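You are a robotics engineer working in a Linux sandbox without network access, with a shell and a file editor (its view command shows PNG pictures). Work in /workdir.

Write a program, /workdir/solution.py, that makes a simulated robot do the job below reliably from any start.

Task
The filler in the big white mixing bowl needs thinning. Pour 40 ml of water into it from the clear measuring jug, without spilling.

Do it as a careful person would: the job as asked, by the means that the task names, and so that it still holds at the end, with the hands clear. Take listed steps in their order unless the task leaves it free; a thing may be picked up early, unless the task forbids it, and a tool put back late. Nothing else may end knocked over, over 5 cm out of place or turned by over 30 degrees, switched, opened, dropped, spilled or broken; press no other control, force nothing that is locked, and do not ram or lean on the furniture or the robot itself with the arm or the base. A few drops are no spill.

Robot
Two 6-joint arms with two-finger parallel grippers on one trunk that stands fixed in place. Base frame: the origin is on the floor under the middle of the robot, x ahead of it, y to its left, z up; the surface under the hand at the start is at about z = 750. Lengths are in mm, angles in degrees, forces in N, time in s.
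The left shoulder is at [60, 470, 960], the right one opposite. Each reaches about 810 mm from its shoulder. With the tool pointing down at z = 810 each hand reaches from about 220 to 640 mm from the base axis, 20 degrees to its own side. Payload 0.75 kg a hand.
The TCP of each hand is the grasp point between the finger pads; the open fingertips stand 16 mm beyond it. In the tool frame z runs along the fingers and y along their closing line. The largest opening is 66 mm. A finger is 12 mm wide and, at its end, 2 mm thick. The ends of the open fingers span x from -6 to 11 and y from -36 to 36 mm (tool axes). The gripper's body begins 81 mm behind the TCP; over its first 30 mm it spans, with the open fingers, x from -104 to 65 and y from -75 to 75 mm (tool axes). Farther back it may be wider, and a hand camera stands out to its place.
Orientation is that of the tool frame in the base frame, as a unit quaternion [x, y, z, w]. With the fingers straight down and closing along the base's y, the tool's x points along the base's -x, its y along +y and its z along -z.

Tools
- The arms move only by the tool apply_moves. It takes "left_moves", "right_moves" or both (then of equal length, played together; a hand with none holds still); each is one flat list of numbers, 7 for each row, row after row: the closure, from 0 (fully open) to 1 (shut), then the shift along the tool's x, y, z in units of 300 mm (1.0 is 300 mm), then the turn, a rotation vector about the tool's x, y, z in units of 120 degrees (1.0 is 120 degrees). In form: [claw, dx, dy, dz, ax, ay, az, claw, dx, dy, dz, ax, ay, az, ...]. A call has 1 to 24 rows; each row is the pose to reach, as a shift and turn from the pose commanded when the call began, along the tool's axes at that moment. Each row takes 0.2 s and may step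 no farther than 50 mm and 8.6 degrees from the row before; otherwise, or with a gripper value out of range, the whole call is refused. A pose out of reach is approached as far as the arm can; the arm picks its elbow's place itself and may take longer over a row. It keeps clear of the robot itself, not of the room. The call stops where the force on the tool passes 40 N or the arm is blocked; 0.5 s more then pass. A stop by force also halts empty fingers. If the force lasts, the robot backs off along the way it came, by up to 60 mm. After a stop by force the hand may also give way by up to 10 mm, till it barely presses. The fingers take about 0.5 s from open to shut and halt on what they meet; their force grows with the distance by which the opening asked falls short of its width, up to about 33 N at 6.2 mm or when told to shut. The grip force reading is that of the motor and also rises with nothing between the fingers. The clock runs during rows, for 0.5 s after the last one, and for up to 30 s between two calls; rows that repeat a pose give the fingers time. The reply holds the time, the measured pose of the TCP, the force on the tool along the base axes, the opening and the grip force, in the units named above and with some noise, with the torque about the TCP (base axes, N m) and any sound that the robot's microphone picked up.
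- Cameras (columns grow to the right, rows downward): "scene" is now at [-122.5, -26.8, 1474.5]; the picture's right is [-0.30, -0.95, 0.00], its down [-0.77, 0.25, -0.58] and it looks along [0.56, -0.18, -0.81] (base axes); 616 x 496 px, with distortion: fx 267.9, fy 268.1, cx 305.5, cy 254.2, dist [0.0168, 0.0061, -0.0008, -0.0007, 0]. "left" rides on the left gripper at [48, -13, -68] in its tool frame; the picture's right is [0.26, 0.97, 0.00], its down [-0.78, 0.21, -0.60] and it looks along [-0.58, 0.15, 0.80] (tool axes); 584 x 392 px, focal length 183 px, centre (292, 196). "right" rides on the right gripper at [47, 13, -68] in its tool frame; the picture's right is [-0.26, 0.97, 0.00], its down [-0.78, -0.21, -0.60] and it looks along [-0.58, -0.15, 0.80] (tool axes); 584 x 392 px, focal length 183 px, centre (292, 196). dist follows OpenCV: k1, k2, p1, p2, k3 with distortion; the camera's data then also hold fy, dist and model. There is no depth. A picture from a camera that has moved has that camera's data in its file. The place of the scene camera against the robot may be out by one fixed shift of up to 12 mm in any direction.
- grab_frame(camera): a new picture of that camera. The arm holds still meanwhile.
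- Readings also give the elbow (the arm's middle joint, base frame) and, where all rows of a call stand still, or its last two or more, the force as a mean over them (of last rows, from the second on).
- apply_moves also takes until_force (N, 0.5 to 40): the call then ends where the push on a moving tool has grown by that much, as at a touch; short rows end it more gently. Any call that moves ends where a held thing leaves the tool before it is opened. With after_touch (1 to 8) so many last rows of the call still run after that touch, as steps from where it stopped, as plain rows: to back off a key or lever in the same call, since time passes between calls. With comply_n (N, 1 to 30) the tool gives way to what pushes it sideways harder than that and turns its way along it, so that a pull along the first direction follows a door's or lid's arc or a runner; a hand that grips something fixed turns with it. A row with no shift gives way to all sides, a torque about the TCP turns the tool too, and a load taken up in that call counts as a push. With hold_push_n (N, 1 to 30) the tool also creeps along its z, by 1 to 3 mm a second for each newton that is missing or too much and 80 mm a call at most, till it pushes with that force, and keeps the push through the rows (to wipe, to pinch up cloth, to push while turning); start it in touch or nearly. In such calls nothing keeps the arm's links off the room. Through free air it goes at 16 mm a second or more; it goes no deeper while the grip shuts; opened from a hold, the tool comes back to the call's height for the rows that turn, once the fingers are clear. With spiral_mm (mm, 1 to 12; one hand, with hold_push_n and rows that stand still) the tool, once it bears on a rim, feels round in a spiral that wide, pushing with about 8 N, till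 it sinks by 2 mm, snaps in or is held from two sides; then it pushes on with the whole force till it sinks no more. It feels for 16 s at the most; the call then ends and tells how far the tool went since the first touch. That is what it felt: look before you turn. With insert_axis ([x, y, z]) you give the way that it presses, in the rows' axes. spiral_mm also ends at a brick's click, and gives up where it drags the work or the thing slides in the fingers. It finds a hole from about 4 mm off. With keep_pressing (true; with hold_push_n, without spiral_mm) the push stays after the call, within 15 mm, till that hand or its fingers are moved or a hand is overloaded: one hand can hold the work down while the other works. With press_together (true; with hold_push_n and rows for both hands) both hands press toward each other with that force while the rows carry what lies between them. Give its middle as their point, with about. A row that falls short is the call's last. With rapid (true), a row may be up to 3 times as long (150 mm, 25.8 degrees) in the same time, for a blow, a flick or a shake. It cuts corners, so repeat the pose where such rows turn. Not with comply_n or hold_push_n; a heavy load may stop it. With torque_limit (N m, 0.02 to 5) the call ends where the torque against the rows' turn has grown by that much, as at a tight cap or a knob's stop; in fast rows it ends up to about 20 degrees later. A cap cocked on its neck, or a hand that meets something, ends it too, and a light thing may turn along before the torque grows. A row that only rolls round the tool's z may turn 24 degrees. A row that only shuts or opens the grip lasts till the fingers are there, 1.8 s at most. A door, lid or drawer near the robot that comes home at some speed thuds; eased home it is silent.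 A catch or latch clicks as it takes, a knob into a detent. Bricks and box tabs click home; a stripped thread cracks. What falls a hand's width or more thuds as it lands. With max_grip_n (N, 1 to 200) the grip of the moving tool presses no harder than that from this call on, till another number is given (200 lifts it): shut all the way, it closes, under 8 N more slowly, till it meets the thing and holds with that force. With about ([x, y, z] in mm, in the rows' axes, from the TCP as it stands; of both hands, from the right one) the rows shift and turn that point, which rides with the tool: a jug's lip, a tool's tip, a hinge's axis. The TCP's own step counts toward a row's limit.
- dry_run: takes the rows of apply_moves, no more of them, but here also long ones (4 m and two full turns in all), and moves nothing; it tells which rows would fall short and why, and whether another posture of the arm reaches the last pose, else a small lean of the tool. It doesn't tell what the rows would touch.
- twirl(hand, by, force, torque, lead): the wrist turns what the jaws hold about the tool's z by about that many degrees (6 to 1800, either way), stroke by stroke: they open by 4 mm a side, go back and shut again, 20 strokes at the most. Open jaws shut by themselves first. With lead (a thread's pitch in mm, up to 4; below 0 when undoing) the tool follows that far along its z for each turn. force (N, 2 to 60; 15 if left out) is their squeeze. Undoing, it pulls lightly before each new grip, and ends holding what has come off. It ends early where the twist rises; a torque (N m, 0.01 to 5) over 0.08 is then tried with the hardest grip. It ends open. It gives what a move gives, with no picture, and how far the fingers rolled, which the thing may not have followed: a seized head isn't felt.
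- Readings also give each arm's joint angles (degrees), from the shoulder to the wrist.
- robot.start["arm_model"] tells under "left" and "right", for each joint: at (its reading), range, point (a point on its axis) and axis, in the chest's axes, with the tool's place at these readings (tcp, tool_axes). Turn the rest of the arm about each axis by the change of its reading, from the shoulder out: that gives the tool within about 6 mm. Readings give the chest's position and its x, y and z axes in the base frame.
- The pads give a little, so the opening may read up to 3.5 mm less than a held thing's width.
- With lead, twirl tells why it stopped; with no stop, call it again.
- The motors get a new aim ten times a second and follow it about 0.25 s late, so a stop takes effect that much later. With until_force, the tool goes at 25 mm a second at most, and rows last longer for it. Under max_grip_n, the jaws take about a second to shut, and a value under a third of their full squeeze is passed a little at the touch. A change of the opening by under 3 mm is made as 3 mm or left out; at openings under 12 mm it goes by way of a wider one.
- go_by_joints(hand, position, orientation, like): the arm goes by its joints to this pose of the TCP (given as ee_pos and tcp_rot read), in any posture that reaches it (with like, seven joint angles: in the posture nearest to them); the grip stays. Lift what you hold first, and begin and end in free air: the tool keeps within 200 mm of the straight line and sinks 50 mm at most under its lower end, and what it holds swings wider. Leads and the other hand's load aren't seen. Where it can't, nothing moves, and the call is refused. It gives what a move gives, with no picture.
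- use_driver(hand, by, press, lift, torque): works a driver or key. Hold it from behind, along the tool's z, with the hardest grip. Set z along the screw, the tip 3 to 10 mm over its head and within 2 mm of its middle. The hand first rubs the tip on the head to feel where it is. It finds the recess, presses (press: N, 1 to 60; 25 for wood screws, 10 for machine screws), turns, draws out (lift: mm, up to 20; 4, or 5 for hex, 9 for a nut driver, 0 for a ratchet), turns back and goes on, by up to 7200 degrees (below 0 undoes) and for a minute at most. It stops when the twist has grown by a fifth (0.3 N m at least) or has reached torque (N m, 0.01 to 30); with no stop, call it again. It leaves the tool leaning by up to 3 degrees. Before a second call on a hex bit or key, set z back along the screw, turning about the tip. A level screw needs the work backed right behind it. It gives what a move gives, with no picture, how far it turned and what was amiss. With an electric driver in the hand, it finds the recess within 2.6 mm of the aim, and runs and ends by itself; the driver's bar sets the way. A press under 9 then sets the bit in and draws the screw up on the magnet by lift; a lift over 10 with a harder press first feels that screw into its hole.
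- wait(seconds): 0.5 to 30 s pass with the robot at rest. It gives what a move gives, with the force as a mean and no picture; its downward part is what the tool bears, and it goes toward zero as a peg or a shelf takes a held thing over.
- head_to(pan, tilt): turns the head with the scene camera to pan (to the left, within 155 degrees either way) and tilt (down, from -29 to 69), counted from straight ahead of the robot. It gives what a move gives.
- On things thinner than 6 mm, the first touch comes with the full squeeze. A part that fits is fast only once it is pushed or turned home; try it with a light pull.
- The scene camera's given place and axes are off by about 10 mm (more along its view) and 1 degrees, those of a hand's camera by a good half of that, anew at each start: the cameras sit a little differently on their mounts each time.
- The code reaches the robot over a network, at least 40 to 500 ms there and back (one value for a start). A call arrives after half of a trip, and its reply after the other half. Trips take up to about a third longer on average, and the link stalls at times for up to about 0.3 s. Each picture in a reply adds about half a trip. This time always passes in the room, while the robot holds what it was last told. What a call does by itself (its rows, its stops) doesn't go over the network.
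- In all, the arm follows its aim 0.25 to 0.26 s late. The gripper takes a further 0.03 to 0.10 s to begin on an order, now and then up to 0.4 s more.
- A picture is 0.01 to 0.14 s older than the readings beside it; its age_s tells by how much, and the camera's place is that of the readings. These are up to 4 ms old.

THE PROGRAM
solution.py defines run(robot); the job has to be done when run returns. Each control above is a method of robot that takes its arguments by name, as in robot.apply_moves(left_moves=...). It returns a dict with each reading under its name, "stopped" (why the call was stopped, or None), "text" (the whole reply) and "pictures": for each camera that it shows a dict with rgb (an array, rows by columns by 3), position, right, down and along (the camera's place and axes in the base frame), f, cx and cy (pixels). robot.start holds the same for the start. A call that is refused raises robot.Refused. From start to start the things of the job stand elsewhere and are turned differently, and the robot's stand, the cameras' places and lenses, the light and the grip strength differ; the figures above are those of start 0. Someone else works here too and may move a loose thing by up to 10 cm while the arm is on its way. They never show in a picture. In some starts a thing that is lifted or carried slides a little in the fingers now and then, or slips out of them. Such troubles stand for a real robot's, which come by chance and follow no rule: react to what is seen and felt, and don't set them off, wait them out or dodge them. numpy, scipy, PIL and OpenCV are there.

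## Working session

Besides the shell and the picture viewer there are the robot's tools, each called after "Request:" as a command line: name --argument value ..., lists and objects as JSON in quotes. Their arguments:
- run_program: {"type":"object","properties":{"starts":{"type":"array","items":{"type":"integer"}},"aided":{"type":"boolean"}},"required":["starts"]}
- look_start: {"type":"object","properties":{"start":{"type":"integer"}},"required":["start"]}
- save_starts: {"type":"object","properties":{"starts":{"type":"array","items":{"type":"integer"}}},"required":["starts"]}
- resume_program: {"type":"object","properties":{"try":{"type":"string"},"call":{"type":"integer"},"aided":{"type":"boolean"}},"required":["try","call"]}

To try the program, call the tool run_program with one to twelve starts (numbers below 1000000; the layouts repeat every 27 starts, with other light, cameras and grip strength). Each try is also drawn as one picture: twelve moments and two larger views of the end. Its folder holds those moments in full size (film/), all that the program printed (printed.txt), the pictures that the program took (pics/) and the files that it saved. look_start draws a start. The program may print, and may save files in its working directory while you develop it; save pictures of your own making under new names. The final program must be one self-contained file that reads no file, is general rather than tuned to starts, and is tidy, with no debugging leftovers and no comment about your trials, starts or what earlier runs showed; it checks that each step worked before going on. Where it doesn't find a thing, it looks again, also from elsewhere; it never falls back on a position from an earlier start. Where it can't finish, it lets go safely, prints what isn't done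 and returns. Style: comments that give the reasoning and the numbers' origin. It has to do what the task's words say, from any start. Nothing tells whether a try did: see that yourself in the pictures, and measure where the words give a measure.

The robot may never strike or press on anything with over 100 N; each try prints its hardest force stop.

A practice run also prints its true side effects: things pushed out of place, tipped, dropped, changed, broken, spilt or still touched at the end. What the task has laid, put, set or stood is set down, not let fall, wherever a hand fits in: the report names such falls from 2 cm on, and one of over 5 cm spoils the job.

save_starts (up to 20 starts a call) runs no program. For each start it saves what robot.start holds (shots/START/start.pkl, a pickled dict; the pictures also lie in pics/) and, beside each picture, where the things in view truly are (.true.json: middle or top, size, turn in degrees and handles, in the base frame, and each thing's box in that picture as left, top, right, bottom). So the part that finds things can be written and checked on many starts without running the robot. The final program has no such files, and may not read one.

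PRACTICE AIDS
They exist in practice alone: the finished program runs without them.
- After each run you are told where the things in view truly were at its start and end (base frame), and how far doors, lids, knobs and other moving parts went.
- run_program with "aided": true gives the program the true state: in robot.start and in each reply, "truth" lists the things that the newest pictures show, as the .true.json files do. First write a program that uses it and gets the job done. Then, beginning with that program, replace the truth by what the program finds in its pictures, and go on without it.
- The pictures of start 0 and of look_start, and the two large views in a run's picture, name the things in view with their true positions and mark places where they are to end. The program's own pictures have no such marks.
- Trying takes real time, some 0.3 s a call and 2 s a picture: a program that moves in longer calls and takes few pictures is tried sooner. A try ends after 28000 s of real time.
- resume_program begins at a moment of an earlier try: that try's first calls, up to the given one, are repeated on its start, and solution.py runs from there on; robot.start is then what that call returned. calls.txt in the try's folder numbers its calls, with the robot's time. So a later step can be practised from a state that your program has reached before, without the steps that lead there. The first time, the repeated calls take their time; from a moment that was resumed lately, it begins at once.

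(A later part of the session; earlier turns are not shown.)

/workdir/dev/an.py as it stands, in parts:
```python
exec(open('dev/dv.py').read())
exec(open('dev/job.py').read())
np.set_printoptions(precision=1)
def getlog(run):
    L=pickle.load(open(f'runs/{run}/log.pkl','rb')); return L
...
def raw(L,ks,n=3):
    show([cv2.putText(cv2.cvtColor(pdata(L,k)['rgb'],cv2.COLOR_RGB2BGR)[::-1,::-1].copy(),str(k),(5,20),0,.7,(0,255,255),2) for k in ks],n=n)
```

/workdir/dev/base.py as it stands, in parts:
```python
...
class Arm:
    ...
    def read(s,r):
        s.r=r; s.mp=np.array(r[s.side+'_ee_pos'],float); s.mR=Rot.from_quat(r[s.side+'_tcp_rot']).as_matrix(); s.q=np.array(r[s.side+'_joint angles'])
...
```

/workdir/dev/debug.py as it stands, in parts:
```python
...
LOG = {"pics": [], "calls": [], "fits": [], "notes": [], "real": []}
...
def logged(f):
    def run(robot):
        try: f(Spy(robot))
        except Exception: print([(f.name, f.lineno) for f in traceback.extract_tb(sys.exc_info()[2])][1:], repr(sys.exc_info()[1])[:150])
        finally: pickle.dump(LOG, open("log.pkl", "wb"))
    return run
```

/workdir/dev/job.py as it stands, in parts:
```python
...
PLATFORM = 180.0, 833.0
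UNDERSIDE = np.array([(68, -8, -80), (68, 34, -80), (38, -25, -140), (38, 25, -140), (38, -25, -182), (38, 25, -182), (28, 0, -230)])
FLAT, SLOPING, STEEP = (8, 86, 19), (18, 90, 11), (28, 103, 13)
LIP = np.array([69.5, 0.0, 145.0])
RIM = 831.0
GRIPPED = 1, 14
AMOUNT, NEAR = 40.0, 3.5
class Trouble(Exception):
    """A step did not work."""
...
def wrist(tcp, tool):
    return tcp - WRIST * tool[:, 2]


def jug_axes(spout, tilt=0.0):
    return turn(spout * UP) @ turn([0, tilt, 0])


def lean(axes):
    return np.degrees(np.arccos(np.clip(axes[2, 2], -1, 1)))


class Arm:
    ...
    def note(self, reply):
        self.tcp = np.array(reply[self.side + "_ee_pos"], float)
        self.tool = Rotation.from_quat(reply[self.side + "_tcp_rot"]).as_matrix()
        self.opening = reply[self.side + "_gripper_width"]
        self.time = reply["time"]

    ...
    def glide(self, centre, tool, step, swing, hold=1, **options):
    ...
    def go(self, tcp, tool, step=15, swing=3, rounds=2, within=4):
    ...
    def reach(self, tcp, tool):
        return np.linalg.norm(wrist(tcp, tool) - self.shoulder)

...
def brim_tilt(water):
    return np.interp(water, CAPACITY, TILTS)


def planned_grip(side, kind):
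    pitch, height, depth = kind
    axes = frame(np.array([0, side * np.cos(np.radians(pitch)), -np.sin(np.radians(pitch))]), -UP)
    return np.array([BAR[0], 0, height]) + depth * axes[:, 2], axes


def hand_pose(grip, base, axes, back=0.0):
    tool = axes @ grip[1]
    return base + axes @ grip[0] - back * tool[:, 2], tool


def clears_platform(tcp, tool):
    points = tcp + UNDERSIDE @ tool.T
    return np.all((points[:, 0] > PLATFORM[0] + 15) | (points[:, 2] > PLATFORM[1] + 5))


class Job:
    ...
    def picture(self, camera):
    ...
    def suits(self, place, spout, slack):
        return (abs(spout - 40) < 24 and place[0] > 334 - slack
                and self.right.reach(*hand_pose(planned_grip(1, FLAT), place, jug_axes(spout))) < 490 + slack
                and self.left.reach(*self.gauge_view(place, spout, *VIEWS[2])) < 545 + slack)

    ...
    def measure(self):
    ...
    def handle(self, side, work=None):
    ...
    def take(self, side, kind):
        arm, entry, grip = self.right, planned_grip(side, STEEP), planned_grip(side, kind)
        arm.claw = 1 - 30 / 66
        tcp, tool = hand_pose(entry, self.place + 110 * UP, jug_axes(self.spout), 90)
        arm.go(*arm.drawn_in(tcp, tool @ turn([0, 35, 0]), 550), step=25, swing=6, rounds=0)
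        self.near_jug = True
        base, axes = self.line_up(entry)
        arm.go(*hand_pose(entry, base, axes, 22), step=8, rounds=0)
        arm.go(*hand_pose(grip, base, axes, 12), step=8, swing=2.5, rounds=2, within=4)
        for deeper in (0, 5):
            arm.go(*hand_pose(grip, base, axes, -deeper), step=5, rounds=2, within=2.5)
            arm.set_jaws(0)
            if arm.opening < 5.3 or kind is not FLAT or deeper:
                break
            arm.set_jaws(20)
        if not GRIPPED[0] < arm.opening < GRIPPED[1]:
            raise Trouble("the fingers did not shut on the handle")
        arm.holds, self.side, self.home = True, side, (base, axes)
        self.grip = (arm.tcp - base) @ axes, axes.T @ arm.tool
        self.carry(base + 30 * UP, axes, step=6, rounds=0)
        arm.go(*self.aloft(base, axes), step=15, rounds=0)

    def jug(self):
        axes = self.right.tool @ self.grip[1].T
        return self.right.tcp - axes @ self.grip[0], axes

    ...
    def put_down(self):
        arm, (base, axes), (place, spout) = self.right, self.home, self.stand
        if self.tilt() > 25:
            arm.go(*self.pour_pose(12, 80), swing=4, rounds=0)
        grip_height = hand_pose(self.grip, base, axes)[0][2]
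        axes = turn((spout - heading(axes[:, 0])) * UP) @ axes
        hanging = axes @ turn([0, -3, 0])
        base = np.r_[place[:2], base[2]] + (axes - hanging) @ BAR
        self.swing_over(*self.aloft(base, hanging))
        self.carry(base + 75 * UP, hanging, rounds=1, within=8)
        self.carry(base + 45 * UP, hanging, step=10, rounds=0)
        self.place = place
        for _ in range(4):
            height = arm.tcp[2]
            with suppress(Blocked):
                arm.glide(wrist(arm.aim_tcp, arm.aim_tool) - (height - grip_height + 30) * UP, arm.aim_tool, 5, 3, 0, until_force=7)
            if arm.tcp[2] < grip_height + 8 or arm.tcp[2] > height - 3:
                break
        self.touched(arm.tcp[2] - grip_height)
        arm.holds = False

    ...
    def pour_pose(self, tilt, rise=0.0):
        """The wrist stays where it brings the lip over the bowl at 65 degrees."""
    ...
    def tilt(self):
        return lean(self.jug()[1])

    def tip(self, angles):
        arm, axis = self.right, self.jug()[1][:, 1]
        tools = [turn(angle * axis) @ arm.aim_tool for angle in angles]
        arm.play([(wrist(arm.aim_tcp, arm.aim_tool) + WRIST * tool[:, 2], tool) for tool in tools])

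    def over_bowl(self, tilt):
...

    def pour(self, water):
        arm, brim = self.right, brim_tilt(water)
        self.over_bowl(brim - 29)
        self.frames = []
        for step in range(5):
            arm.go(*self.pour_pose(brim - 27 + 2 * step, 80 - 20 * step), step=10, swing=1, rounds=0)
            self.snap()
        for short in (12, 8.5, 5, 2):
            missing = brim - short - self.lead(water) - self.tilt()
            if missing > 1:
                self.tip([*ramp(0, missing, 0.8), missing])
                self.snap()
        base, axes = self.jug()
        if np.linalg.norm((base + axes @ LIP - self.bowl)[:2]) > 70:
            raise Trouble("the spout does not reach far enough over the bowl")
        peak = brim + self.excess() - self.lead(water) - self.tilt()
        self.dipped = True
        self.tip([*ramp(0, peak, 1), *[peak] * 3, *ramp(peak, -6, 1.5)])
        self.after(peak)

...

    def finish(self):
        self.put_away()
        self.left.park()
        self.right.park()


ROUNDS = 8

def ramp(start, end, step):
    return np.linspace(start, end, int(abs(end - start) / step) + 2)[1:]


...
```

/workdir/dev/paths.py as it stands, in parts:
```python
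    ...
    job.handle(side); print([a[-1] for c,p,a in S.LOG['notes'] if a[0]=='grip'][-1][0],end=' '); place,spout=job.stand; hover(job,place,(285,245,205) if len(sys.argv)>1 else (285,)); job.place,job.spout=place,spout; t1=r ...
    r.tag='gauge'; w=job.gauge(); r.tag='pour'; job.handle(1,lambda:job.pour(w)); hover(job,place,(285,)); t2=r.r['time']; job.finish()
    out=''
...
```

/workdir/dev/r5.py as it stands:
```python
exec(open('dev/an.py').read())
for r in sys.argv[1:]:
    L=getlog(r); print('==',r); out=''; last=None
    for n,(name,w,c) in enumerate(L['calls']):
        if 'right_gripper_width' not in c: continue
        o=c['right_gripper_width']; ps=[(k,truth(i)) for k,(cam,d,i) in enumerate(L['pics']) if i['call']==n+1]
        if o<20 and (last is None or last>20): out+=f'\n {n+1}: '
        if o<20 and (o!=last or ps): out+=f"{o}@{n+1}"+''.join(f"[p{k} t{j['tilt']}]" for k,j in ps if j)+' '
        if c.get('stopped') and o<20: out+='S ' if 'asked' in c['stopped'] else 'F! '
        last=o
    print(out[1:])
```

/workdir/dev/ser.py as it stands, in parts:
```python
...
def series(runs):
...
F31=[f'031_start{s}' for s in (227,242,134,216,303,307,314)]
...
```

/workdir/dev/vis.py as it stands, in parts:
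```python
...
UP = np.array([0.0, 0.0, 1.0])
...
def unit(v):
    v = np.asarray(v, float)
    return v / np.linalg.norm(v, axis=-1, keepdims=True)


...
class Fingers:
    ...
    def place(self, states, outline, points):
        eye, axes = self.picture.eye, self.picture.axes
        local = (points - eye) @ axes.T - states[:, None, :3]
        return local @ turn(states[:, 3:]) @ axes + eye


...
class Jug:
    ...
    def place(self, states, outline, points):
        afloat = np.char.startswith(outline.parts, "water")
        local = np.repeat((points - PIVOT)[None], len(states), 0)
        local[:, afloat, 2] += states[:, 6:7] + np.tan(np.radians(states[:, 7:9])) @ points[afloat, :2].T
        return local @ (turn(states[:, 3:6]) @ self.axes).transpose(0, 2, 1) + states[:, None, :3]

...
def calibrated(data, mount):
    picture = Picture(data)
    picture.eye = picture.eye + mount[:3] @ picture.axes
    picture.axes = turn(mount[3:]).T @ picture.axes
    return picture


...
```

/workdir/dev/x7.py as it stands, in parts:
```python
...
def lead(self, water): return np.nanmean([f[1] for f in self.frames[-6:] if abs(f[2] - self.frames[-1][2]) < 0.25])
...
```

```bash
cd /workdir && cp dev/job.py dev/job_031.py && cp dev/vis.py dev/vis_031.py && cat >> dev/vis.py <<'EOF'


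def plumb(picture):
    """The true vertical, where the room's upright edges meet, and how many pixels of edge agree on it."""
    light = picture.channels["light"]
    low, high = np.percentile(light, [1, 99.5])
    grey = np.clip((light - low) / (high - low) * 255, 0, 255).astype(np.uint8)
    ends = cv2.createLineSegmentDetector(scale=1.0, quant=1.0).detect(grey)[0]
    ends = np.zeros((0, 2, 2)) if ends is None else ends.reshape(-1, 2, 2)
    length = np.linalg.norm(ends[:, 1] - ends[:, 0], axis=1)
    rays = unit(np.dstack([(ends - picture.centre) / picture.focal, np.ones((len(ends), 2))]) @ picture.axes)
    across = np.linalg.norm(unit(rays.sum(1))[:, :2], axis=1)
    planes = unit(np.cross(rays[:, 0], rays[:, 1]))
    upright = (length > 14) & (across > 0.5) & (np.abs(planes[:, 2]) < np.radians(20) * across)
    planes, length = planes[upright] / across[upright, None], length[upright]
    slopes, offsets, noise = planes[:, :2], np.degrees(planes[:, 2]), np.hypot(0.3, 12 / length)
    ticks = np.arange(-18, 18.1, 0.4)
    leans = np.stack(np.meshgrid(ticks, ticks), -1).reshape(-1, 2)
    votes = np.exp(-0.5 * ((leans @ slopes.T + offsets) / noise) ** 2) @ np.minimum(length, 60)
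    best = first = leans[(votes - 0.5 * (leans ** 2).sum(1)).argmax()]
    for _ in range(8):
        trust = 1 / noise ** 2 / (1 + ((slopes @ best + offsets) / noise / 1.5) ** 2) ** 2
        best = np.linalg.solve(slopes.T @ (trust[:, None] * slopes) + np.eye(2) / 9, first / 9 - slopes.T @ (trust * offsets))
    return unit([*np.radians(best), 1]), votes.max()
EOF
python - <<'EOF'
import re
s=open('dev/job.py').read()
s=s.replace('''UNDERSIDE = np.array([(68, -8, -80),''','''UNDERSIDE = np.array([(11, -25, 0), (11, 25, 0), (25, -35, -40), (25, 35, -40), (68, -8, -80),''')
s=s.replace("GRIPPED = 1, 14","GRIPPED, SEATED, SAG = (0.6, 14), 5.3, 2.74")
s=s.replace('''        return (abs(spout - 40) < 24 and place[0] > 334 - slack
                and self.right.reach(*hand_pose(planned_grip(1, FLAT), place, jug_axes(spout))) < 490 + slack
''','''        hand = hand_pose(planned_grip(1, FLAT), place, jug_axes(spout), 10)
        return (abs(spout - 40) < 24 and place[0] > 334 - slack and clears_platform(*hand)
                and self.right.reach(*hand_pose(planned_grip(1, FLAT), place, jug_axes(spout))) < 490 + slack
''')
s=s.replace("if arm.opening < 5.3 or","if arm.opening < SEATED or")
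s=s.replace('''        for _ in range(4):
            height = arm.tcp[2]
            with suppress(Blocked):
                arm.glide(wrist(arm.aim_tcp, arm.aim_tool) - (height - grip_height + 30) * UP, arm.aim_tool, 5, 3, 0, until_force=7)
            if arm.tcp[2] < grip_height + 8 or arm.tcp[2] > height - 3:
                break
''','''        for force in (7, 13, 13, 13):
            height = arm.tcp[2]
            with suppress(Blocked):
                arm.glide(wrist(arm.aim_tcp, arm.aim_tool) - (height - grip_height + 30) * UP, arm.aim_tool, 5, 3, 0, until_force=force)
            if arm.tcp[2] < grip_height + 8 or arm.tcp[2] > height - 3 and force > 7:
                break
''')
a=s.index("    def pour(self, water):"); b=s.index("    def finish(self):")
s=s[:a]+'''    def lead(self):
        """How many degrees farther the jug is tilted than the arm's readings say."""
        arm = self.right
        if arm.opening > SEATED:
            raise Trouble("the handle does not lie deep in the fingers")
        up, votes = plumb(self.picture("right"))
        if votes < 150:
            raise Trouble("too few upright edges are in view to tell the jug's tilt")
        return np.degrees(np.arccos(up @ arm.tool @ planned_grip(1, FLAT)[1][2])) + SAG - self.tilt()

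    def pour(self, water, excess):
        arm, brim = self.right, brim_tilt(water)
        if arm.opening > SEATED:
            raise Trouble("the handle does not lie deep in the fingers")
        self.over_bowl(brim - 32)
        leads = [self.lead()]
        arm.go(*self.pour_pose(brim - 18 - leads[0]), step=10, swing=1.5, rounds=0)
        for short in (9, 3):
            leads.append(self.lead())
            missing = max(brim - short - max(leads[-2:]) - self.tilt(), 1)
            self.tip([*ramp(0, missing, 1), missing])
        leads.append(self.lead())
        agreed = [lead for lead in leads if abs(lead - leads[-1]) < 0.6]
        if len(agreed) < 3:
            raise Trouble("the pictures disagree about the jug's tilt")
        base, axes = self.jug()
        if np.linalg.norm((base + axes @ LIP - self.bowl)[:2]) > 70:
            raise Trouble("the spout does not reach far enough over the bowl")
        peak = brim + excess - np.mean(agreed) - self.tilt()
        self.dipped = True
        self.tip([*np.arange(peak, 0, -1.0)[::-1], *[peak] * 3, *np.arange(peak - 1.5, -7, -1.5)][:24])
        self.after(water, excess, peak, leads)

    def after(self, *what):
        pass

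    def do(self):
        water, error = self.measure(), 0.0
        for _ in range(ROUNDS):
            excess, self.dipped = excess_for(self.want()) - error, False
            self.handle(1, lambda: self.pour(water, excess))
            before, water = water, self.measure()
            if self.dipped:
                self.poured += before - water
                error = 0.6 * (excess_for(before - water) - excess)
            if self.enough():
                return
        raise Trouble("too many dips fell short")

    def want(self):
        return AMOUNT - self.poured - 1

    def enough(self):
        return self.poured > AMOUNT - NEAR

'''+s[b:]
s=s.replace('''def ramp(''','''def excess_for(water):
    return np.interp(water, [0, 2.3, 7, 12.5, 23, 28, 36, 60], [1.2, 2.0, 3.4, 4.4, 5.25, 5.65, 6.35, 8.4])


def ramp(''')
open('dev/job.py','w').write(s)
EOF
cat > dev/x11.py <<'EOF'

def true_tilt():
    j = [t for t in LOG["pics"][-1][2]["truth"] or [] if "jug" in t["name"]]
    return j[0].get("tilt", 0) if j else np.nan
def touched(self, height):
    self.picture("right"); note("touch", height)
def after(self, water, excess, peak, leads):
    note("dip", water, excess, peak, leads, self.right.opening, self.tilt()); self.dips += 1
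    NOISY and print("dip", round(excess, 2), "peak", round(peak, 1), np.round(leads, 1), self.right.opening)
_take, _gauge, _stand = Job.take, Job.gauge, Job.plan_stand
def take(self, side, kind):
    _take(self, side, kind); note("grip", side, self.right.opening, *self.grip, self.home, kind)
def gauge(self):
    water = _gauge(self); note("level", water, self.level); NOISY and print("water", water and round(water, 1), "at", round(self.left.time)); return water
def plan_stand(self, side):
    stand = _stand(self, side); note("stand", *stand); return stand
def do(self):
    water = self.measure(); self.dips = 0
    plan = [39, self.dice.uniform(2, 8), self.dice.uniform(30, 44)]
    for _ in range(4):
        excess = excess_for(plan[self.dips])
        self.handle(1, lambda: self.pour(water, excess)); water = self.measure()
        if self.dips == 3: return
for f in (touched, after, take, gauge, plan_stand, do): setattr(Job, f.__name__, f)
NOISY = True
def experiment(robot):
    job = Job(robot); job.dice = np.random.default_rng(int(robot.start["pictures"]["scene"]["rgb"].sum() % 100000))
    job.do(); job.finish()
run = logged(experiment)
EOF
cat dev/vis.py dev/job.py dev/debug.py dev/x11.py > solution.py
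sed -i 's/^S.Job.snap=.*/S.Job.lead=lambda s:2.; S.Job.after=lambda s,*p:None; S.Job.touched=lambda s,h:None/; s/job.pour(w))/job.pour(w,6.5))/' dev/paths.py
time python dev/paths.py
cat > dev/pl5.py <<'EOF'
exec(open('dev/ser.py').read())
for s in series(F31):
    row=[]
    for f in s['frames']:
        up,votes=plumb(calibrated(f['data'],s['mount'])); ax=f['tool']@planned_grip(1,FLAT)[1].T
        t=np.degrees(np.arccos(up@f['tool']@planned_grip(1,FLAT)[1][2]))+2.74
        row.append(f"{t-lean(ax):.1f}({votes:.0f})")
    print(s['name'],' '.join(row),round(t,1),f['true'])
EOF
python dev/pl5.py
```

```text
18 0 1 0 [327. -62.] [347. -62.] 40 clr 30 12  turn 64<j4<112 j5<86 13<j6<95 j7<152 gauge 96<j4<112 j5<67 19<j6<95 j7<103 pour 73<j4<111 j5<128 16<j6<100 j7<156 53 88
28 1 1 0 [314. -41.] [354. -41.] 40 clr 30 12  turn 73<j4<109 j5<84 23<j6<106 j7<142 gauge 99<j4<115 j5<69 20<j6<95 j7<106 pour 74<j4<107 j5<133 17<j6<100 j7<153 52 89
18 2 -1 0 [308. -71.] [368. -71.] 40 clr 30 12  turn 65<j4<144 j5<121 45<j6<122 j7<167 gauge 91<j4<109 j5<64 21<j6<95 j7<101 pour 76<j4<112 j5<136 17<j6<100 j7<157 53 89
18 3 -1 0 [318. -48.] [358. -88.] 32 clr 30 12  turn 65<j4<144 j5<128 40<j6<128 j7<166 gauge 82<j4<107 j5<60 29<j6<95 j7<103 pour 81<j4<118 j5<133 17<j6<100 j7<157 55 89
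28 4 1 0 [ 322. -170.] [ 342. -170.] 40 clr 30 12  turn 76<j4<140 j5<114 19<j6<101 j7<155 gauge 70<j4<105 j5<53 23<j6<95 j7<85 pour 88<j4<123 j5<136 17<j6<109 j7<166 51 89
18 5 -1 0 [324. -12.] [364. -72.] 40 clr 30 12  turn 65<j4<131 j5<114 45<j6<123 j7<157 gauge 91<j4<110 j5<64 21<j6<95 j7<101 pour 73<j4<108 j5<128 16<j6<100 j7<152 54 88
18 6 1 0 [ 327. -177.] [ 347. -177.] 40 clr 30 12  turn 76<j4<131 j5<110 11<j6<106 j7<161 gauge 67<j4<105 j5<51 24<j6<95 j7<84 pour 81<j4<122 j5<133 17<j6<110 j7<165 53 89
18 7 -1 0 [343.  88.] [363. -92.] 32 clr 30 12  turn 59<j4<104 j5<80 46<j6<128 j7<148 gauge 80<j4<106 j5<59 29<j6<95 j7<102 pour 73<j4<117 j5<128 16<j6<100 j7<157 54 87
18 8 1 0 [376. -20.] [376. -20.] 40 clr 30 12  turn 61<j4<105 j5<96 13<j6<95 j7<144 gauge 99<j4<116 j5<68 23<j6<95 j7<108 pour 63<j4<99 j5<118 17<j6<100 j7<148 53 88
18 9 -1 0 [318. -60.] [ 358. -100.] 32 clr 30 12  turn 65<j4<147 j5<132 38<j6<128 j7<168 gauge 79<j4<106 j5<58 29<j6<95 j7<101 pour 81<j4<119 j5<133 17<j6<100 j7<158 54 88
18 10 1 0 [312. -73.] [352. -73.] 40 clr 30 12  turn 75<j4<112 j5<90 13<j6<103 j7<152 gauge 93<j4<111 j5<65 20<j6<95 j7<101 pour 80<j4<111 j5<133 17<j6<100 j7<157 54 89
18 11 1 0 [380.   1.] [380.   1.] 40 clr 30 12  turn 57<j4<129 j5<124 38<j6<99 j7<156 gauge 99<j4<119 j5<70 25<j6<95 j7<111 pour 57<j4<95 j5<118 17<j6<100 j7<146 50 88
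18 12 -1 0 [330.   6.] [ 370. -154.] 40 clr 30 12  turn 79<j4<108 j5<86 38<j6<115 j7<155 gauge 69<j4<104 j5<54 24<j6<95 j7<88 pour 73<j4<115 j5<128 16<j6<101 j7<158 53 88
18 13 -1 0 [362. -68.] [362. -88.] 32 clr 30 12  turn 65<j4<142 j5<127 40<j6<128 j7<164 gauge 81<j4<106 j5<59 29<j6<95 j7<103 pour 74<j4<117 j5<129 16<j6<100 j7<157 54 89
18 14 -1 0 [306. -79.] [366. -79.] 40 clr 30 12  turn 67<j4<122 j5<112 12<j6<122 j7<150 gauge 89<j4<109 j5<63 21<j6<95 j7<100 pour 78<j4<114 j5<136 17<j6<100 j7<158 61 89
18 15 1 0 [ 424. -142.] [ 404. -142.] 40 clr 30 21  turn 65<j4<108 j5<87 13<j6<106 j7<152 gauge 64<j4<103 j5<52 28<j6<95 j7<88 pour 66<j4<107 j5<116 17<j6<110 j7<156 54 89
18 16 -1 0 [ 322. -104.] [ 362. -104.] 32 clr 30 12  turn 65<j4<152 j5<132 40<j6<128 j7<172 gauge 78<j4<105 j5<58 29<j6<95 j7<100 pour 82<j4<119 j5<136 17<j6<102 j7<161 54 89
18 17 1 0 [302.   1.] [342.   1.] 40 clr 30 12  turn 49<j4<108 j5<83 13<j6<100 j7<146 gauge 99<j4<124 j5<76 20<j6<95 j7<112 pour 68<j4<103 j5<128 16<j6<100 j7<151 55 88
28 18 -1 0 [298. -80.] [ 358. -100.] 32 clr 30 12  turn 64<j4<128 j5<81 50<j6<124 j7<149 gauge 79<j4<106 j5<58 29<j6<95 j7<101 pour 81<j4<119 j5<133 17<j6<100 j7<159 53 88
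18 19 1 0 [ 338. -187.] [ 338. -187.] 40 clr 30 12  turn 76<j4<125 j5<96 12<j6<107 j7<163 gauge 65<j4<105 j5<50 24<j6<95 j7<82 pour 88<j4<125 j5<136 17<j6<110 j7<167 53 89
18 20 -1 0 [341. -46.] [361. -86.] 32 clr 30 12  turn 65<j4<116 j5<85 46<j6<128 j7<150 gauge 82<j4<106 j5<60 29<j6<95 j7<103 pour 80<j4<117 j5<133 17<j6<100 j7<157 53 88
18 21 1 0 [459.  70.] [419.  30.] 32 clr 30 12  turn 52<j4<102 j5<131 11<j6<96 j7<142 gauge 91<j4<114 j5<63 38<j6<95 j7<116 pour 52<j4<95 j5<117 17<j6<100 j7<141 53 88
18 22 1 0 [393. -92.] [393. -92.] 40 clr 30 12  turn 67<j4<107 j5<92 13<j6<102 j7<149 gauge 80<j4<106 j5<59 24<j6<95 j7<97 pour 67<j4<105 j5<118 17<j6<104 j7<153 54 88
18 23 -1 0 [ 396. -133.] [ 396. -133.] 40 clr 30 12  turn 78<j4<138 j5<110 40<j6<114 j7<163 gauge 69<j4<104 j5<54 26<j6<95 j7<90 pour 67<j4<108 j5<118 17<j6<108 j7<156 52 88
18 24 1 0 [ 374. -106.] [ 374. -106.] 40 clr 30 12  turn 73<j4<111 j5<91 13<j6<101 j7<153 gauge 81<j4<106 j5<59 23<j6<95 j7<95 pour 74<j4<111 j5<129 16<j6<104 j7<157 53 89
18 25 1 0 [ 392. -169.] [ 392. -169.] 40 clr 30 12  turn 76<j4<114 j5<91 13<j6<108 j7<155 gauge 59<j4<103 j5<50 28<j6<95 j7<84 pour 67<j4<112 j5<125 17<j6<112 j7<159 53 89
18 26 -1 0 [302.  50.] [362. -90.] 32 clr 30 12  turn 65<j4<111 j5<95 46<j6<128 j7<148 gauge 81<j4<106 j5<59 29<j6<95 j7<102 pour 73<j4<117 j5<128 16<j6<100 j7<157 55 88
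031_227:16 5.2(725) 5.3(640) 5.3(620) 5.2(596) 5.2(566) 5.2(628) 5.1(662) 5.1(665) 5.1(719) 60.3 60
031_227:31 5.3(577) 5.2(652) 5.3(616) 5.1(495) 5.1(598) 5.0(712) 5.1(544) 5.3(539) 5.1(640) 59.8 60
031_242:16 4.4(888) 4.4(839) 4.3(741) 4.2(816) 4.3(750) 4.2(813) 4.3(928) 4.3(988) 4.2(1035) 59.5 59
031_134:15 4.3(608) 4.3(571) 4.6(651) 4.3(760) 4.4(727) 4.4(757) 4.4(828) 53.2 60
031_134:29 4.3(834) 4.5(792) 4.4(676) 4.4(741) 4.5(714) 4.5(674) 4.5(675) 4.4(826) 4.4(918) 60.5 60
031_216:15 -1.1(561) -1.2(624) -0.9(641) -1.1(521) -0.9(522) -0.9(622) -1.0(614) -0.9(828) -1.1(747) 59.7 60
031_216:30 -1.1(565) -1.0(634) -1.2(586) -1.2(688) -1.1(729) -1.3(646) -0.8(697) -1.2(809) -1.1(759) 59.9 60
031_303:17 -7.8(690) -8.0(649) -8.0(784) -7.9(651) -7.7(743) -7.7(807) -7.9(842) -7.7(884) -7.6(932) 62.1 62
031_303:32 -8.0(654) -7.8(666) -7.8(725) -7.9(681) -7.8(628) -7.6(718) -7.6(866) -7.6(930) -7.7(815) 62.1 62
031_307:16 -0.9(754) -0.9(670) -0.8(536) -0.8(615) -0.9(611) -0.8(677) -0.9(771) -0.8(767) -0.9(695) 61.9 62
031_307:31 -0.8(632) -0.9(691) -0.8(588) -0.9(678) -0.9(689) -0.8(737) -0.9(855) -0.8(820) -0.9(828) 61.6 61
031_314:15 1.3(703) 1.3(607) 1.2(619) 1.3(539) 1.4(446) 1.5(549) 1.4(681) 1.3(632) 1.4(737) 59.5 60
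031_314:30 1.1(620) 1.2(624) 1.4(581) 1.3(538) 1.4(638) 1.4(553) 1.3(641) 1.5(717) 1.4(717) 59.3 59
real	0m4.363s
user	0m4.044s
sys	0m0.173s
```

Request:
run_program --starts '[400,401,402,403,404,405,406,407]' --aided true

```text
start 400: the program ran to its end; ended at 453 s after 219 calls; force stops 0; side effects: none; picture: runs/039_start400/film.png
truly, at the start (base frame, mm): measuring jug middle [392.0, -81.0, 822.0], turned 94.0 degrees; plastic mixing bowl middle [675.0, -94.0, 790.0], turned -90.0 degrees; tub lid middle [557.0, 133.0, 755.0], turned -90.0 degrees
truly, at the end (base frame, mm): measuring jug middle [375.0, -77.0, 822.0], turned -135.0 degrees; plastic mixing bowl middle [675.0, -94.0, 791.0], turned -90.0 degrees
water 201.6 at 102
dip 6.61 peak 10.1 [-1.1 -1.  -0.9 -1.1] 2.0
water 173.0 at 213
dip 1.99 peak 5.4 [-1.  -0.8 -0.9 -1. ] 3.1
water 172.7 at 333
dip 6.35 peak 8.8 [-1.1 -1.4 -1.2 -1.2] 3.1
water 146.0 at 447

start 401: the program ran to its end; ended at 391 s after 202 calls; force stops 0; side effects: none; picture: runs/039_start401/film.png
truly, at the start (base frame, mm): measuring jug middle [395.0, -144.0, 822.0], turned -94.0 degrees; plastic mixing bowl middle [675.0, -94.0, 790.0], turned -90.0 degrees; tub lid middle [557.0, 133.0, 755.0], turned -90.0 degrees; plastic spoon middle [650.0, 109.0, 758.0], turned -72.0 degrees
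truly, at the end (base frame, mm): measuring jug middle [408.0, -154.0, 822.0], turned -142.0 degrees; plastic mixing bowl middle [675.0, -94.0, 791.0], turned -90.0 degrees
water 217.0 at 90
dip 6.61 peak 9.7 [1.3 1.2 1.2 1.2] 2.8
water 176.5 at 189
dip 2.94 peak 6.2 [1.3 1.2 1.2 1.2] 1.6
water 171.5 at 287
dip 5.86 peak 9.3 [1.3 1.3 1.2 1.3] 1.6
water 149.8 at 386

start 402: the program ran to its end; ended at 400 s after 211 calls; force stops 0; side effects: spilled 6 ml or g; something was spilt; picture: runs/039_start402/film.png
truly, at the start (base frame, mm): measuring jug middle [373.0, -95.0, 822.0], turned 93.0 degrees; plastic mixing bowl middle [675.0, -194.0, 790.0], turned -90.0 degrees; tub lid middle [557.0, 33.0, 755.0], turned -90.0 degrees
truly, at the end (base frame, mm): measuring jug middle [378.0, -110.0, 822.0], turned -139.0 degrees; plastic mixing bowl middle [675.0, -194.0, 791.0], turned -90.0 degrees; wooden tray middle [575.0, 525.0, 781.0], turned -90.0 degrees
water 229.7 at 91
dip 6.61 peak 10.3 [0.9 1.1 1.  0.9] 4.1
water 188.3 at 188
dip 3.24 peak 6.5 [0.9 0.9 1.  0.7] 2.6
water 182.0 at 294
dip 5.85 peak 8.8 [0.6 0.7 0.6 0.6] 2.9
water 160.0 at 395

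start 403: the program ran to its end; ended at 424 s after 208 calls; force stops 0; side effects: none; picture: runs/039_start403/film.png
truly, at the start (base frame, mm): measuring jug middle [393.0, -158.0, 822.0], turned 85.0 degrees; plastic mixing bowl middle [675.0, -144.0, 790.0], turned -90.0 degrees; tub lid middle [557.0, 83.0, 755.0], turned -90.0 degrees
truly, at the end (base frame, mm): measuring jug middle [345.0, -186.0, 822.0], turned -140.0 degrees; plastic mixing bowl middle [675.0, -144.0, 791.0], turned -90.0 degrees; wooden tray middle [575.0, 575.0, 781.0], turned -90.0 degrees
water 186.6 at 96
dip 6.61 peak 9.6 [0.6 0.5 0.5 0.7] 4.2
water 153.1 at 204
dip 2.02 peak 4.8 [ 0.1 -0.1 -0.  -0. ] 4.6
water 152.9 at 312
dip 6.99 peak 10.0 [0.1 0.1 0.  0.1] 4.2
water 125.8 at 420

start 404: the program ran to its end; ended at 402 s after 202 calls; force stops 0; side effects: none; picture: runs/039_start404/film.png
truly, at the start (base frame, mm): measuring jug middle [304.0, 39.0, 822.0], turned -82.0 degrees; plastic mixing bowl middle [625.0, -94.0, 790.0], turned -90.0 degrees; tub lid middle [507.0, 133.0, 755.0], turned -90.0 degrees; plastic spoon middle [600.0, 109.0, 758.0], turned -72.0 degrees; plastic drop sheet middle [646.0, 38.0, 752.0], its own corners [[421.0, 388.0, 764.0], [432.0, -309.0, 756.0], [857.0, -302.0, 751.0], [809.0, 383.0, 757.0]], 100% lying open
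truly, at the end (base frame, mm): measuring jug middle [339.0, 47.0, 822.0], turned -139.0 degrees; plastic mixing bowl middle [625.0, -94.0, 791.0], turned -90.0 degrees; tub lid middle [507.0, 133.0, 755.0], turned -90.0 degrees; wooden tray middle [525.0, 625.0, 781.0], turned -90.0 degrees
water 210.8 at 93
dip 6.61 peak 9.8 [3.  3.1 3.  2.9] 2.0
water 180.9 at 192
dip 3.1 peak 5.8 [3.  3.1 3.1 3.1] 1.4
water 180.6 at 293
dip 6.36 peak 9.7 [3.2 3.1 3.1 3.1] 3.2
water 151.9 at 396

start 405: the program ran to its end; ended at 419 s after 227 calls; force stops 0; side effects: spilled 10 ml or g; something was spilt; picture: runs/039_start405/film.png
truly, at the start (base frame, mm): measuring jug middle [326.0, -51.0, 822.0], turned 95.0 degrees; plastic mixing bowl middle [625.0, -94.0, 790.0], turned -90.0 degrees; tub lid middle [507.0, 133.0, 755.0], turned -90.0 degrees; plastic spoon middle [600.0, 109.0, 758.0], turned -72.0 degrees
truly, at the end (base frame, mm): measuring jug middle [328.0, -57.0, 822.0], turned -135.0 degrees; plastic mixing bowl middle [625.0, -94.0, 791.0], turned -90.0 degrees; wooden tray middle [525.0, 625.0, 781.0], turned -90.0 degrees; tub lid middle [507.0, 133.0, 755.0], turned -90.0 degrees
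water 240.1 at 99
dip 6.61 peak 9.6 [-1.7 -1.9 -2.1 -1.9] 2.3
water 203.7 at 205
dip 3.35 peak 6.9 [-1.5 -1.5 -1.3 -1.5] 3.2
water 191.1 at 317
dip 6.28 peak 9.5 [-1.6 -1.3 -1.5 -1.6] 2.9
water 155.0 at 415

start 406: the program ran to its end; ended at 395 s after 198 calls; force stops 0; side effects: none; picture: runs/039_start406/film.png
truly, at the start (base frame, mm): measuring jug middle [310.0, -30.0, 822.0], turned 109.0 degrees; plastic mixing bowl middle [625.0, -144.0, 790.0], turned -90.0 degrees; tub lid middle [507.0, 83.0, 755.0], turned -90.0 degrees
truly, at the end (base frame, mm): measuring jug middle [335.0, -68.0, 822.0], turned -140.0 degrees; plastic mixing bowl middle [625.0, -144.0, 791.0], turned -90.0 degrees; wooden tray middle [525.0, 575.0, 781.0], turned -90.0 degrees
water 246.2 at 89
dip 6.61 peak 9.7 [0.6 0.6 0.6 0.7] 3.9
water 202.7 at 191
dip 3.1 peak 6.1 [1.2 1.2 1.2 1.3] 3.4
water 195.9 at 289
dip 6.22 peak 9.4 [0.4 0.7 0.7 0.6] 3.8
water 163.3 at 390

start 407: the program ran to its end; ended at 394 s after 197 calls; force stops 0; side effects: none; picture: runs/039_start407/film.png
truly, at the start (base frame, mm): measuring jug middle [311.0, -82.0, 822.0], turned -75.0 degrees; plastic mixing bowl middle [625.0, -194.0, 790.0], turned -90.0 degrees; tub lid middle [507.0, 33.0, 755.0], turned -90.0 degrees; plastic spoon middle [600.0, 9.0, 758.0], turned -72.0 degrees; plastic drop sheet middle [646.0, -62.0, 752.0], its own corners [[421.0, 288.0, 764.0], [432.0, -409.0, 756.0], [857.0, -402.0, 751.0], [809.0, 283.0, 757.0]], 100% lying open
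truly, at the end (base frame, mm): measuring jug middle [318.0, -75.0, 822.0], turned -138.0 degrees; plastic mixing bowl middle [625.0, -194.0, 791.0], turned -90.0 degrees; wooden tray middle [525.0, 525.0, 781.0], turned -90.0 degrees
water 215.7 at 89
dip 6.61 peak 9.4 [-0.8 -0.5 -0.6 -0.7] 3.9
water 177.2 at 188
dip 3.34 peak 6.2 [-0.8 -0.4 -0.4 -0.3] 3.6
water 174.9 at 288
dip 6.93 peak 10.3 [-0.7 -0.6 -0.7 -0.7] 3.9
water 143.7 at 388
```

```bash
cd /workdir && cat > dev/a1.py <<'EOF'
exec(open('dev/an.py').read())
for r in sys.argv[1:]:
    L=getlog(r); out=[]; t0=0
    for n,((name,w,c),real) in enumerate(zip(L['calls'],L['real'])):
        if 'time' in c:
            if name=='apply_moves': out.append((n+1,real/(c['time']-t0+1)))
            t0=c['time']
    o=np.array(out); k=8; print(r,' '.join(f"{int(o[i,0])}:{np.median(o[i:i+k,1]):.2f}" for i in range(0,len(o),k)))
    print('   ',[(c,a[0][0]) for c,p,a in L['notes'] if a[0]!='stand'])
EOF
python dev/a1.py 039_start402 039_start405 039_start401; python dev/r5.py 039_start402 039_start405 039_start404 039_start400
```

```text
039_start402 1:1.00 15:2.06 23:1.62 33:1.31 47:1.53 57:2.44 70:2.62 79:1.72 93:1.61 104:1.47 113:2.02 121:2.64 134:2.20 146:1.87 159:1.66 168:2.33 180:1.82 189:1.09 202:0.98
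    [(20, 'g'), (27, 't'), (46, 'l'), (58, 'g'), (70, 'd'), (77, 't'), (96, 'l'), (118, 'g'), (130, 'd'), (136, 't'), (155, 'l'), (170, 'g'), (182, 'd'), (190, 't'), (209, 'l')]
039_start405 1:1.02 15:1.25 23:1.13 32:0.95 46:0.94 58:0.87 67:1.56 80:1.80 89:1.19 103:1.08 115:0.94 125:0.99 133:2.85 146:1.54 155:1.12 171:1.43 182:1.88 192:2.40 203:1.23 216:0.93
    [(21, 'g'), (30, 't'), (53, 'l'), (68, 'g'), (80, 'd'), (87, 't'), (110, 'l'), (133, 'g'), (145, 'd'), (151, 't'), (174, 'l'), (186, 'g'), (198, 'd'), (204, 't'), (225, 'l')]
039_start401 1:0.97 14:1.29 22:1.02 31:0.91 46:1.02 56:1.17 66:2.12 77:1.37 89:1.15 102:1.39 111:3.06 124:1.73 133:0.93 148:0.98 158:1.55 169:2.52 179:1.46 191:1.13
    [(19, 'g'), (27, 't'), (47, 'l'), (60, 'g'), (72, 'd'), (79, 't'), (98, 'l'), (110, 'g'), (122, 'd'), (130, 't'), (149, 'l'), (161, 'g'), (173, 'd'), (181, 't'), (200, 'l')]
== 039_start402
 18: 6.0@18 5.8@19 5.5@20 4.8@21 4.3@22 S 4.3@26[p5 t5] S 
 56: 4.3@56 4.1@57 4.1@61[p15 t32] 4.1@64[p17 t44] 4.1@66[p18 t53] 4.1@68[p19 t59] 2.9@72 S 2.9@76[p20 t5] S 
 113: 5.3@113 
 116: 4.1@116 3.8@117 4.1@118 3.4@119 3.4@121[p31 t34] 2.9@124[p33 t46] 2.9@126[p34 t55] 2.9@128[p35 t61] 2.6@130 2.2@132 2.2@135[p36 t5] S 
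 168: 4.1@168 3.8@169 2.9@170 2.9@173[p46 t35] 2.9@176[p48 t47] 2.9@178[p49 t56] 2.9@180[p50 t62] 2.4@184 1.9@185 S 1.9@189[p51 t9] S 
== 039_start405
 19: 6.1@19 5.9@20 5.3@21 5.1@22 S S S 5.1@29[p5 t0] S 
 66: 3.4@66 3.0@68 2.5@69 2.5@71[p17 t29] 2.5@74[p19 t44] 2.5@76[p20 t53] 2.5@78[p21 t59] 2.3@80 2.5@81 1.9@82 1.9@86[p22 t6] S 
 128: 5.5@128 19.6@129 4.9@131 4.6@132 4.4@133 3.2@134 3.2@136[p35 t31] 3.2@139[p37 t46] 3.2@141[p38 t55] 3.2@143[p39 t60] 1.7@147 1.1@150[p40 t9] S 
 184: 3.0@184 2.9@185 2.9@189[p52 t32] 2.9@192[p54 t47] 2.9@194[p55 t55] 2.9@196[p56 t61] 2.3@199 1.5@201 1.5@203[p57 t5] S 
== 039_start404
 16: 5.2@16 4.9@17 5.1@18 4.5@19 S 4.5@23[p4 t5] S 
 56: 3.2@56 3.0@57 2.9@58 2.9@61[p15 t35] 2.3@64[p17 t44] 2.3@66[p18 t54] 2.0@68[p19 t60] 2.0@75[p20 t8] S 
 107: 4.2@107 4.0@108 2.9@109 2.2@110 1.6@111 1.4@112[p30 t37] 1.4@115[p32 t46] 1.4@117[p33 t55] 1.4@119[p34 t62] 1.2@122 1.0@123 1.0@127[p35 t8] S 
 160: 3.6@160 3.2@163 3.2@165[p45 t37] 3.2@168[p47 t46] 3.2@170[p48 t56] 3.2@172[p49 t62] 2.3@175 1.7@176 1.7@180[p50 t6] S 
== 039_start400
 19: 6.2@19 5.1@22 4.3@23 S S S 4.3@29[p5 t1] S 
 60: 3.9@60 3.5@61 3.9@62 2.0@63 2.0@65[p15 t33] 2.0@68[p17 t45] 2.0@70[p18 t54] 2.0@72[p19 t60] S 2.0@81[p20 t7] S 
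 118: 5.9@118 19.9@119 5.1@121 4.7@122 3.5@123 3.1@124 3.1@126[p31 t34] 3.1@129[p33 t46] 3.1@131[p34 t56] 3.1@133[p35 t62] 2.3@136 1.2@137 0.8@141 S 0.8@142[p36 t9] S 
 174: 6.6@174 19.9@175 5.5@177 5.1@178 4.3@179 3.1@181 3.1@182[p46 t34] 3.1@185[p48 t47] 3.1@187[p49 t56] 3.1@189[p50 t63] 3.1@197[p51 t3] S 
```

```bash
cd /workdir && python - <<'EOF'
exec(open('dev/an.py').read())
L=getlog('039_start402'); print([(k,c[0]) for k,(c,d,i) in enumerate(L['pics'])])
raw(L,[5,15,19,20,31,35,36,46,50],n=3)
EOF
```

```text
[(0, 's'), (1, 'r'), (2, 'r'), (3, 'r'), (4, 'r'), (5, 'r'), (6, 'r'), (7, 'l'), (8, 'l'), (9, 'l'), (10, 'l'), (11, 'l'), (12, 'l'), (13, 'r'), (14, 'r'), (15, 's'), (16, 'r'), (17, 'r'), (18, 'r'), (19, 'r'), (20, 'r'), (21, 'r'), (22, 'l'), (23, 'l'), (24, 'l'), (25, 'l'), (26, 'l'), (27, 'l'), (28, 'r'), (29, 'r'), (30, 'r'), (31, 's'), (32, 'r'), (33, 'r'), (34, 'r'), (35, 'r'), (36, 'r'), (37, 'r'), (38, 'l'), (39, 'l'), (40, 'l'), (41, 'l'), (42, 'l'), (43, 'l'), (44, 'r'), (45, 'r'), (46, 's'), (47, 'r'), (48, 'r'), (49, 'r'), (50, 'r'), (51, 'r'), (52, 'r'), (53, 'l'), (54, 'l'), (55, 'l'), (56, 'l'), (57, 'l'), (58, 'l')]Traceback (most recent call last):
  File "<stdin>", line 3, in <module>
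  File "<string>", line 28, in raw
  File "<string>", line 11, in show
    return _nx.concatenate(arrs, 1, dtype=dtype, casting=casting)
           ~~~~~~~~~~~~~~~^^^^^^^^^^^^^^^^^^^^^^^^^^^^^^^^^^^^^^^
ValueError: all the input array dimensions except for the concatenation axis must match exactly, but along dimension 0, the array at index 0 has size 392 and the array at index 1 has size 496
```

View /workdir/dev/m.png

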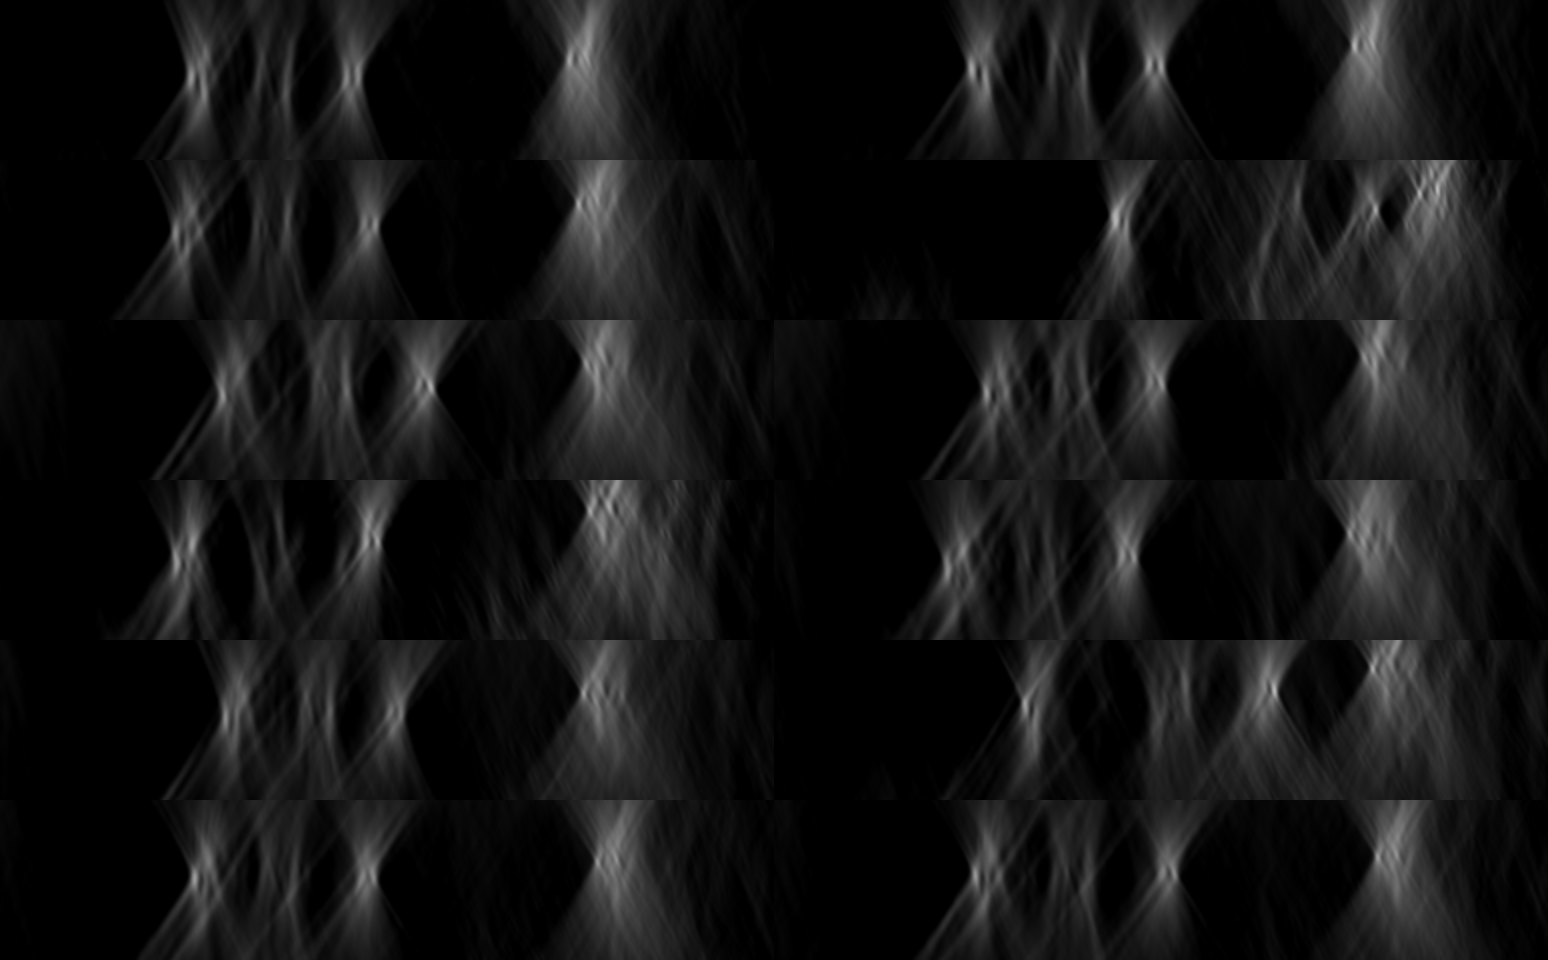

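```bash
cd /workdir && python - <<'EOF'
exec(open('dev/an.py').read())
L=getlog('039_start402')
raw(L,[5,19,20,30,35,36,45,50,51],n=3)
EOF
```

```text
(no output)
```

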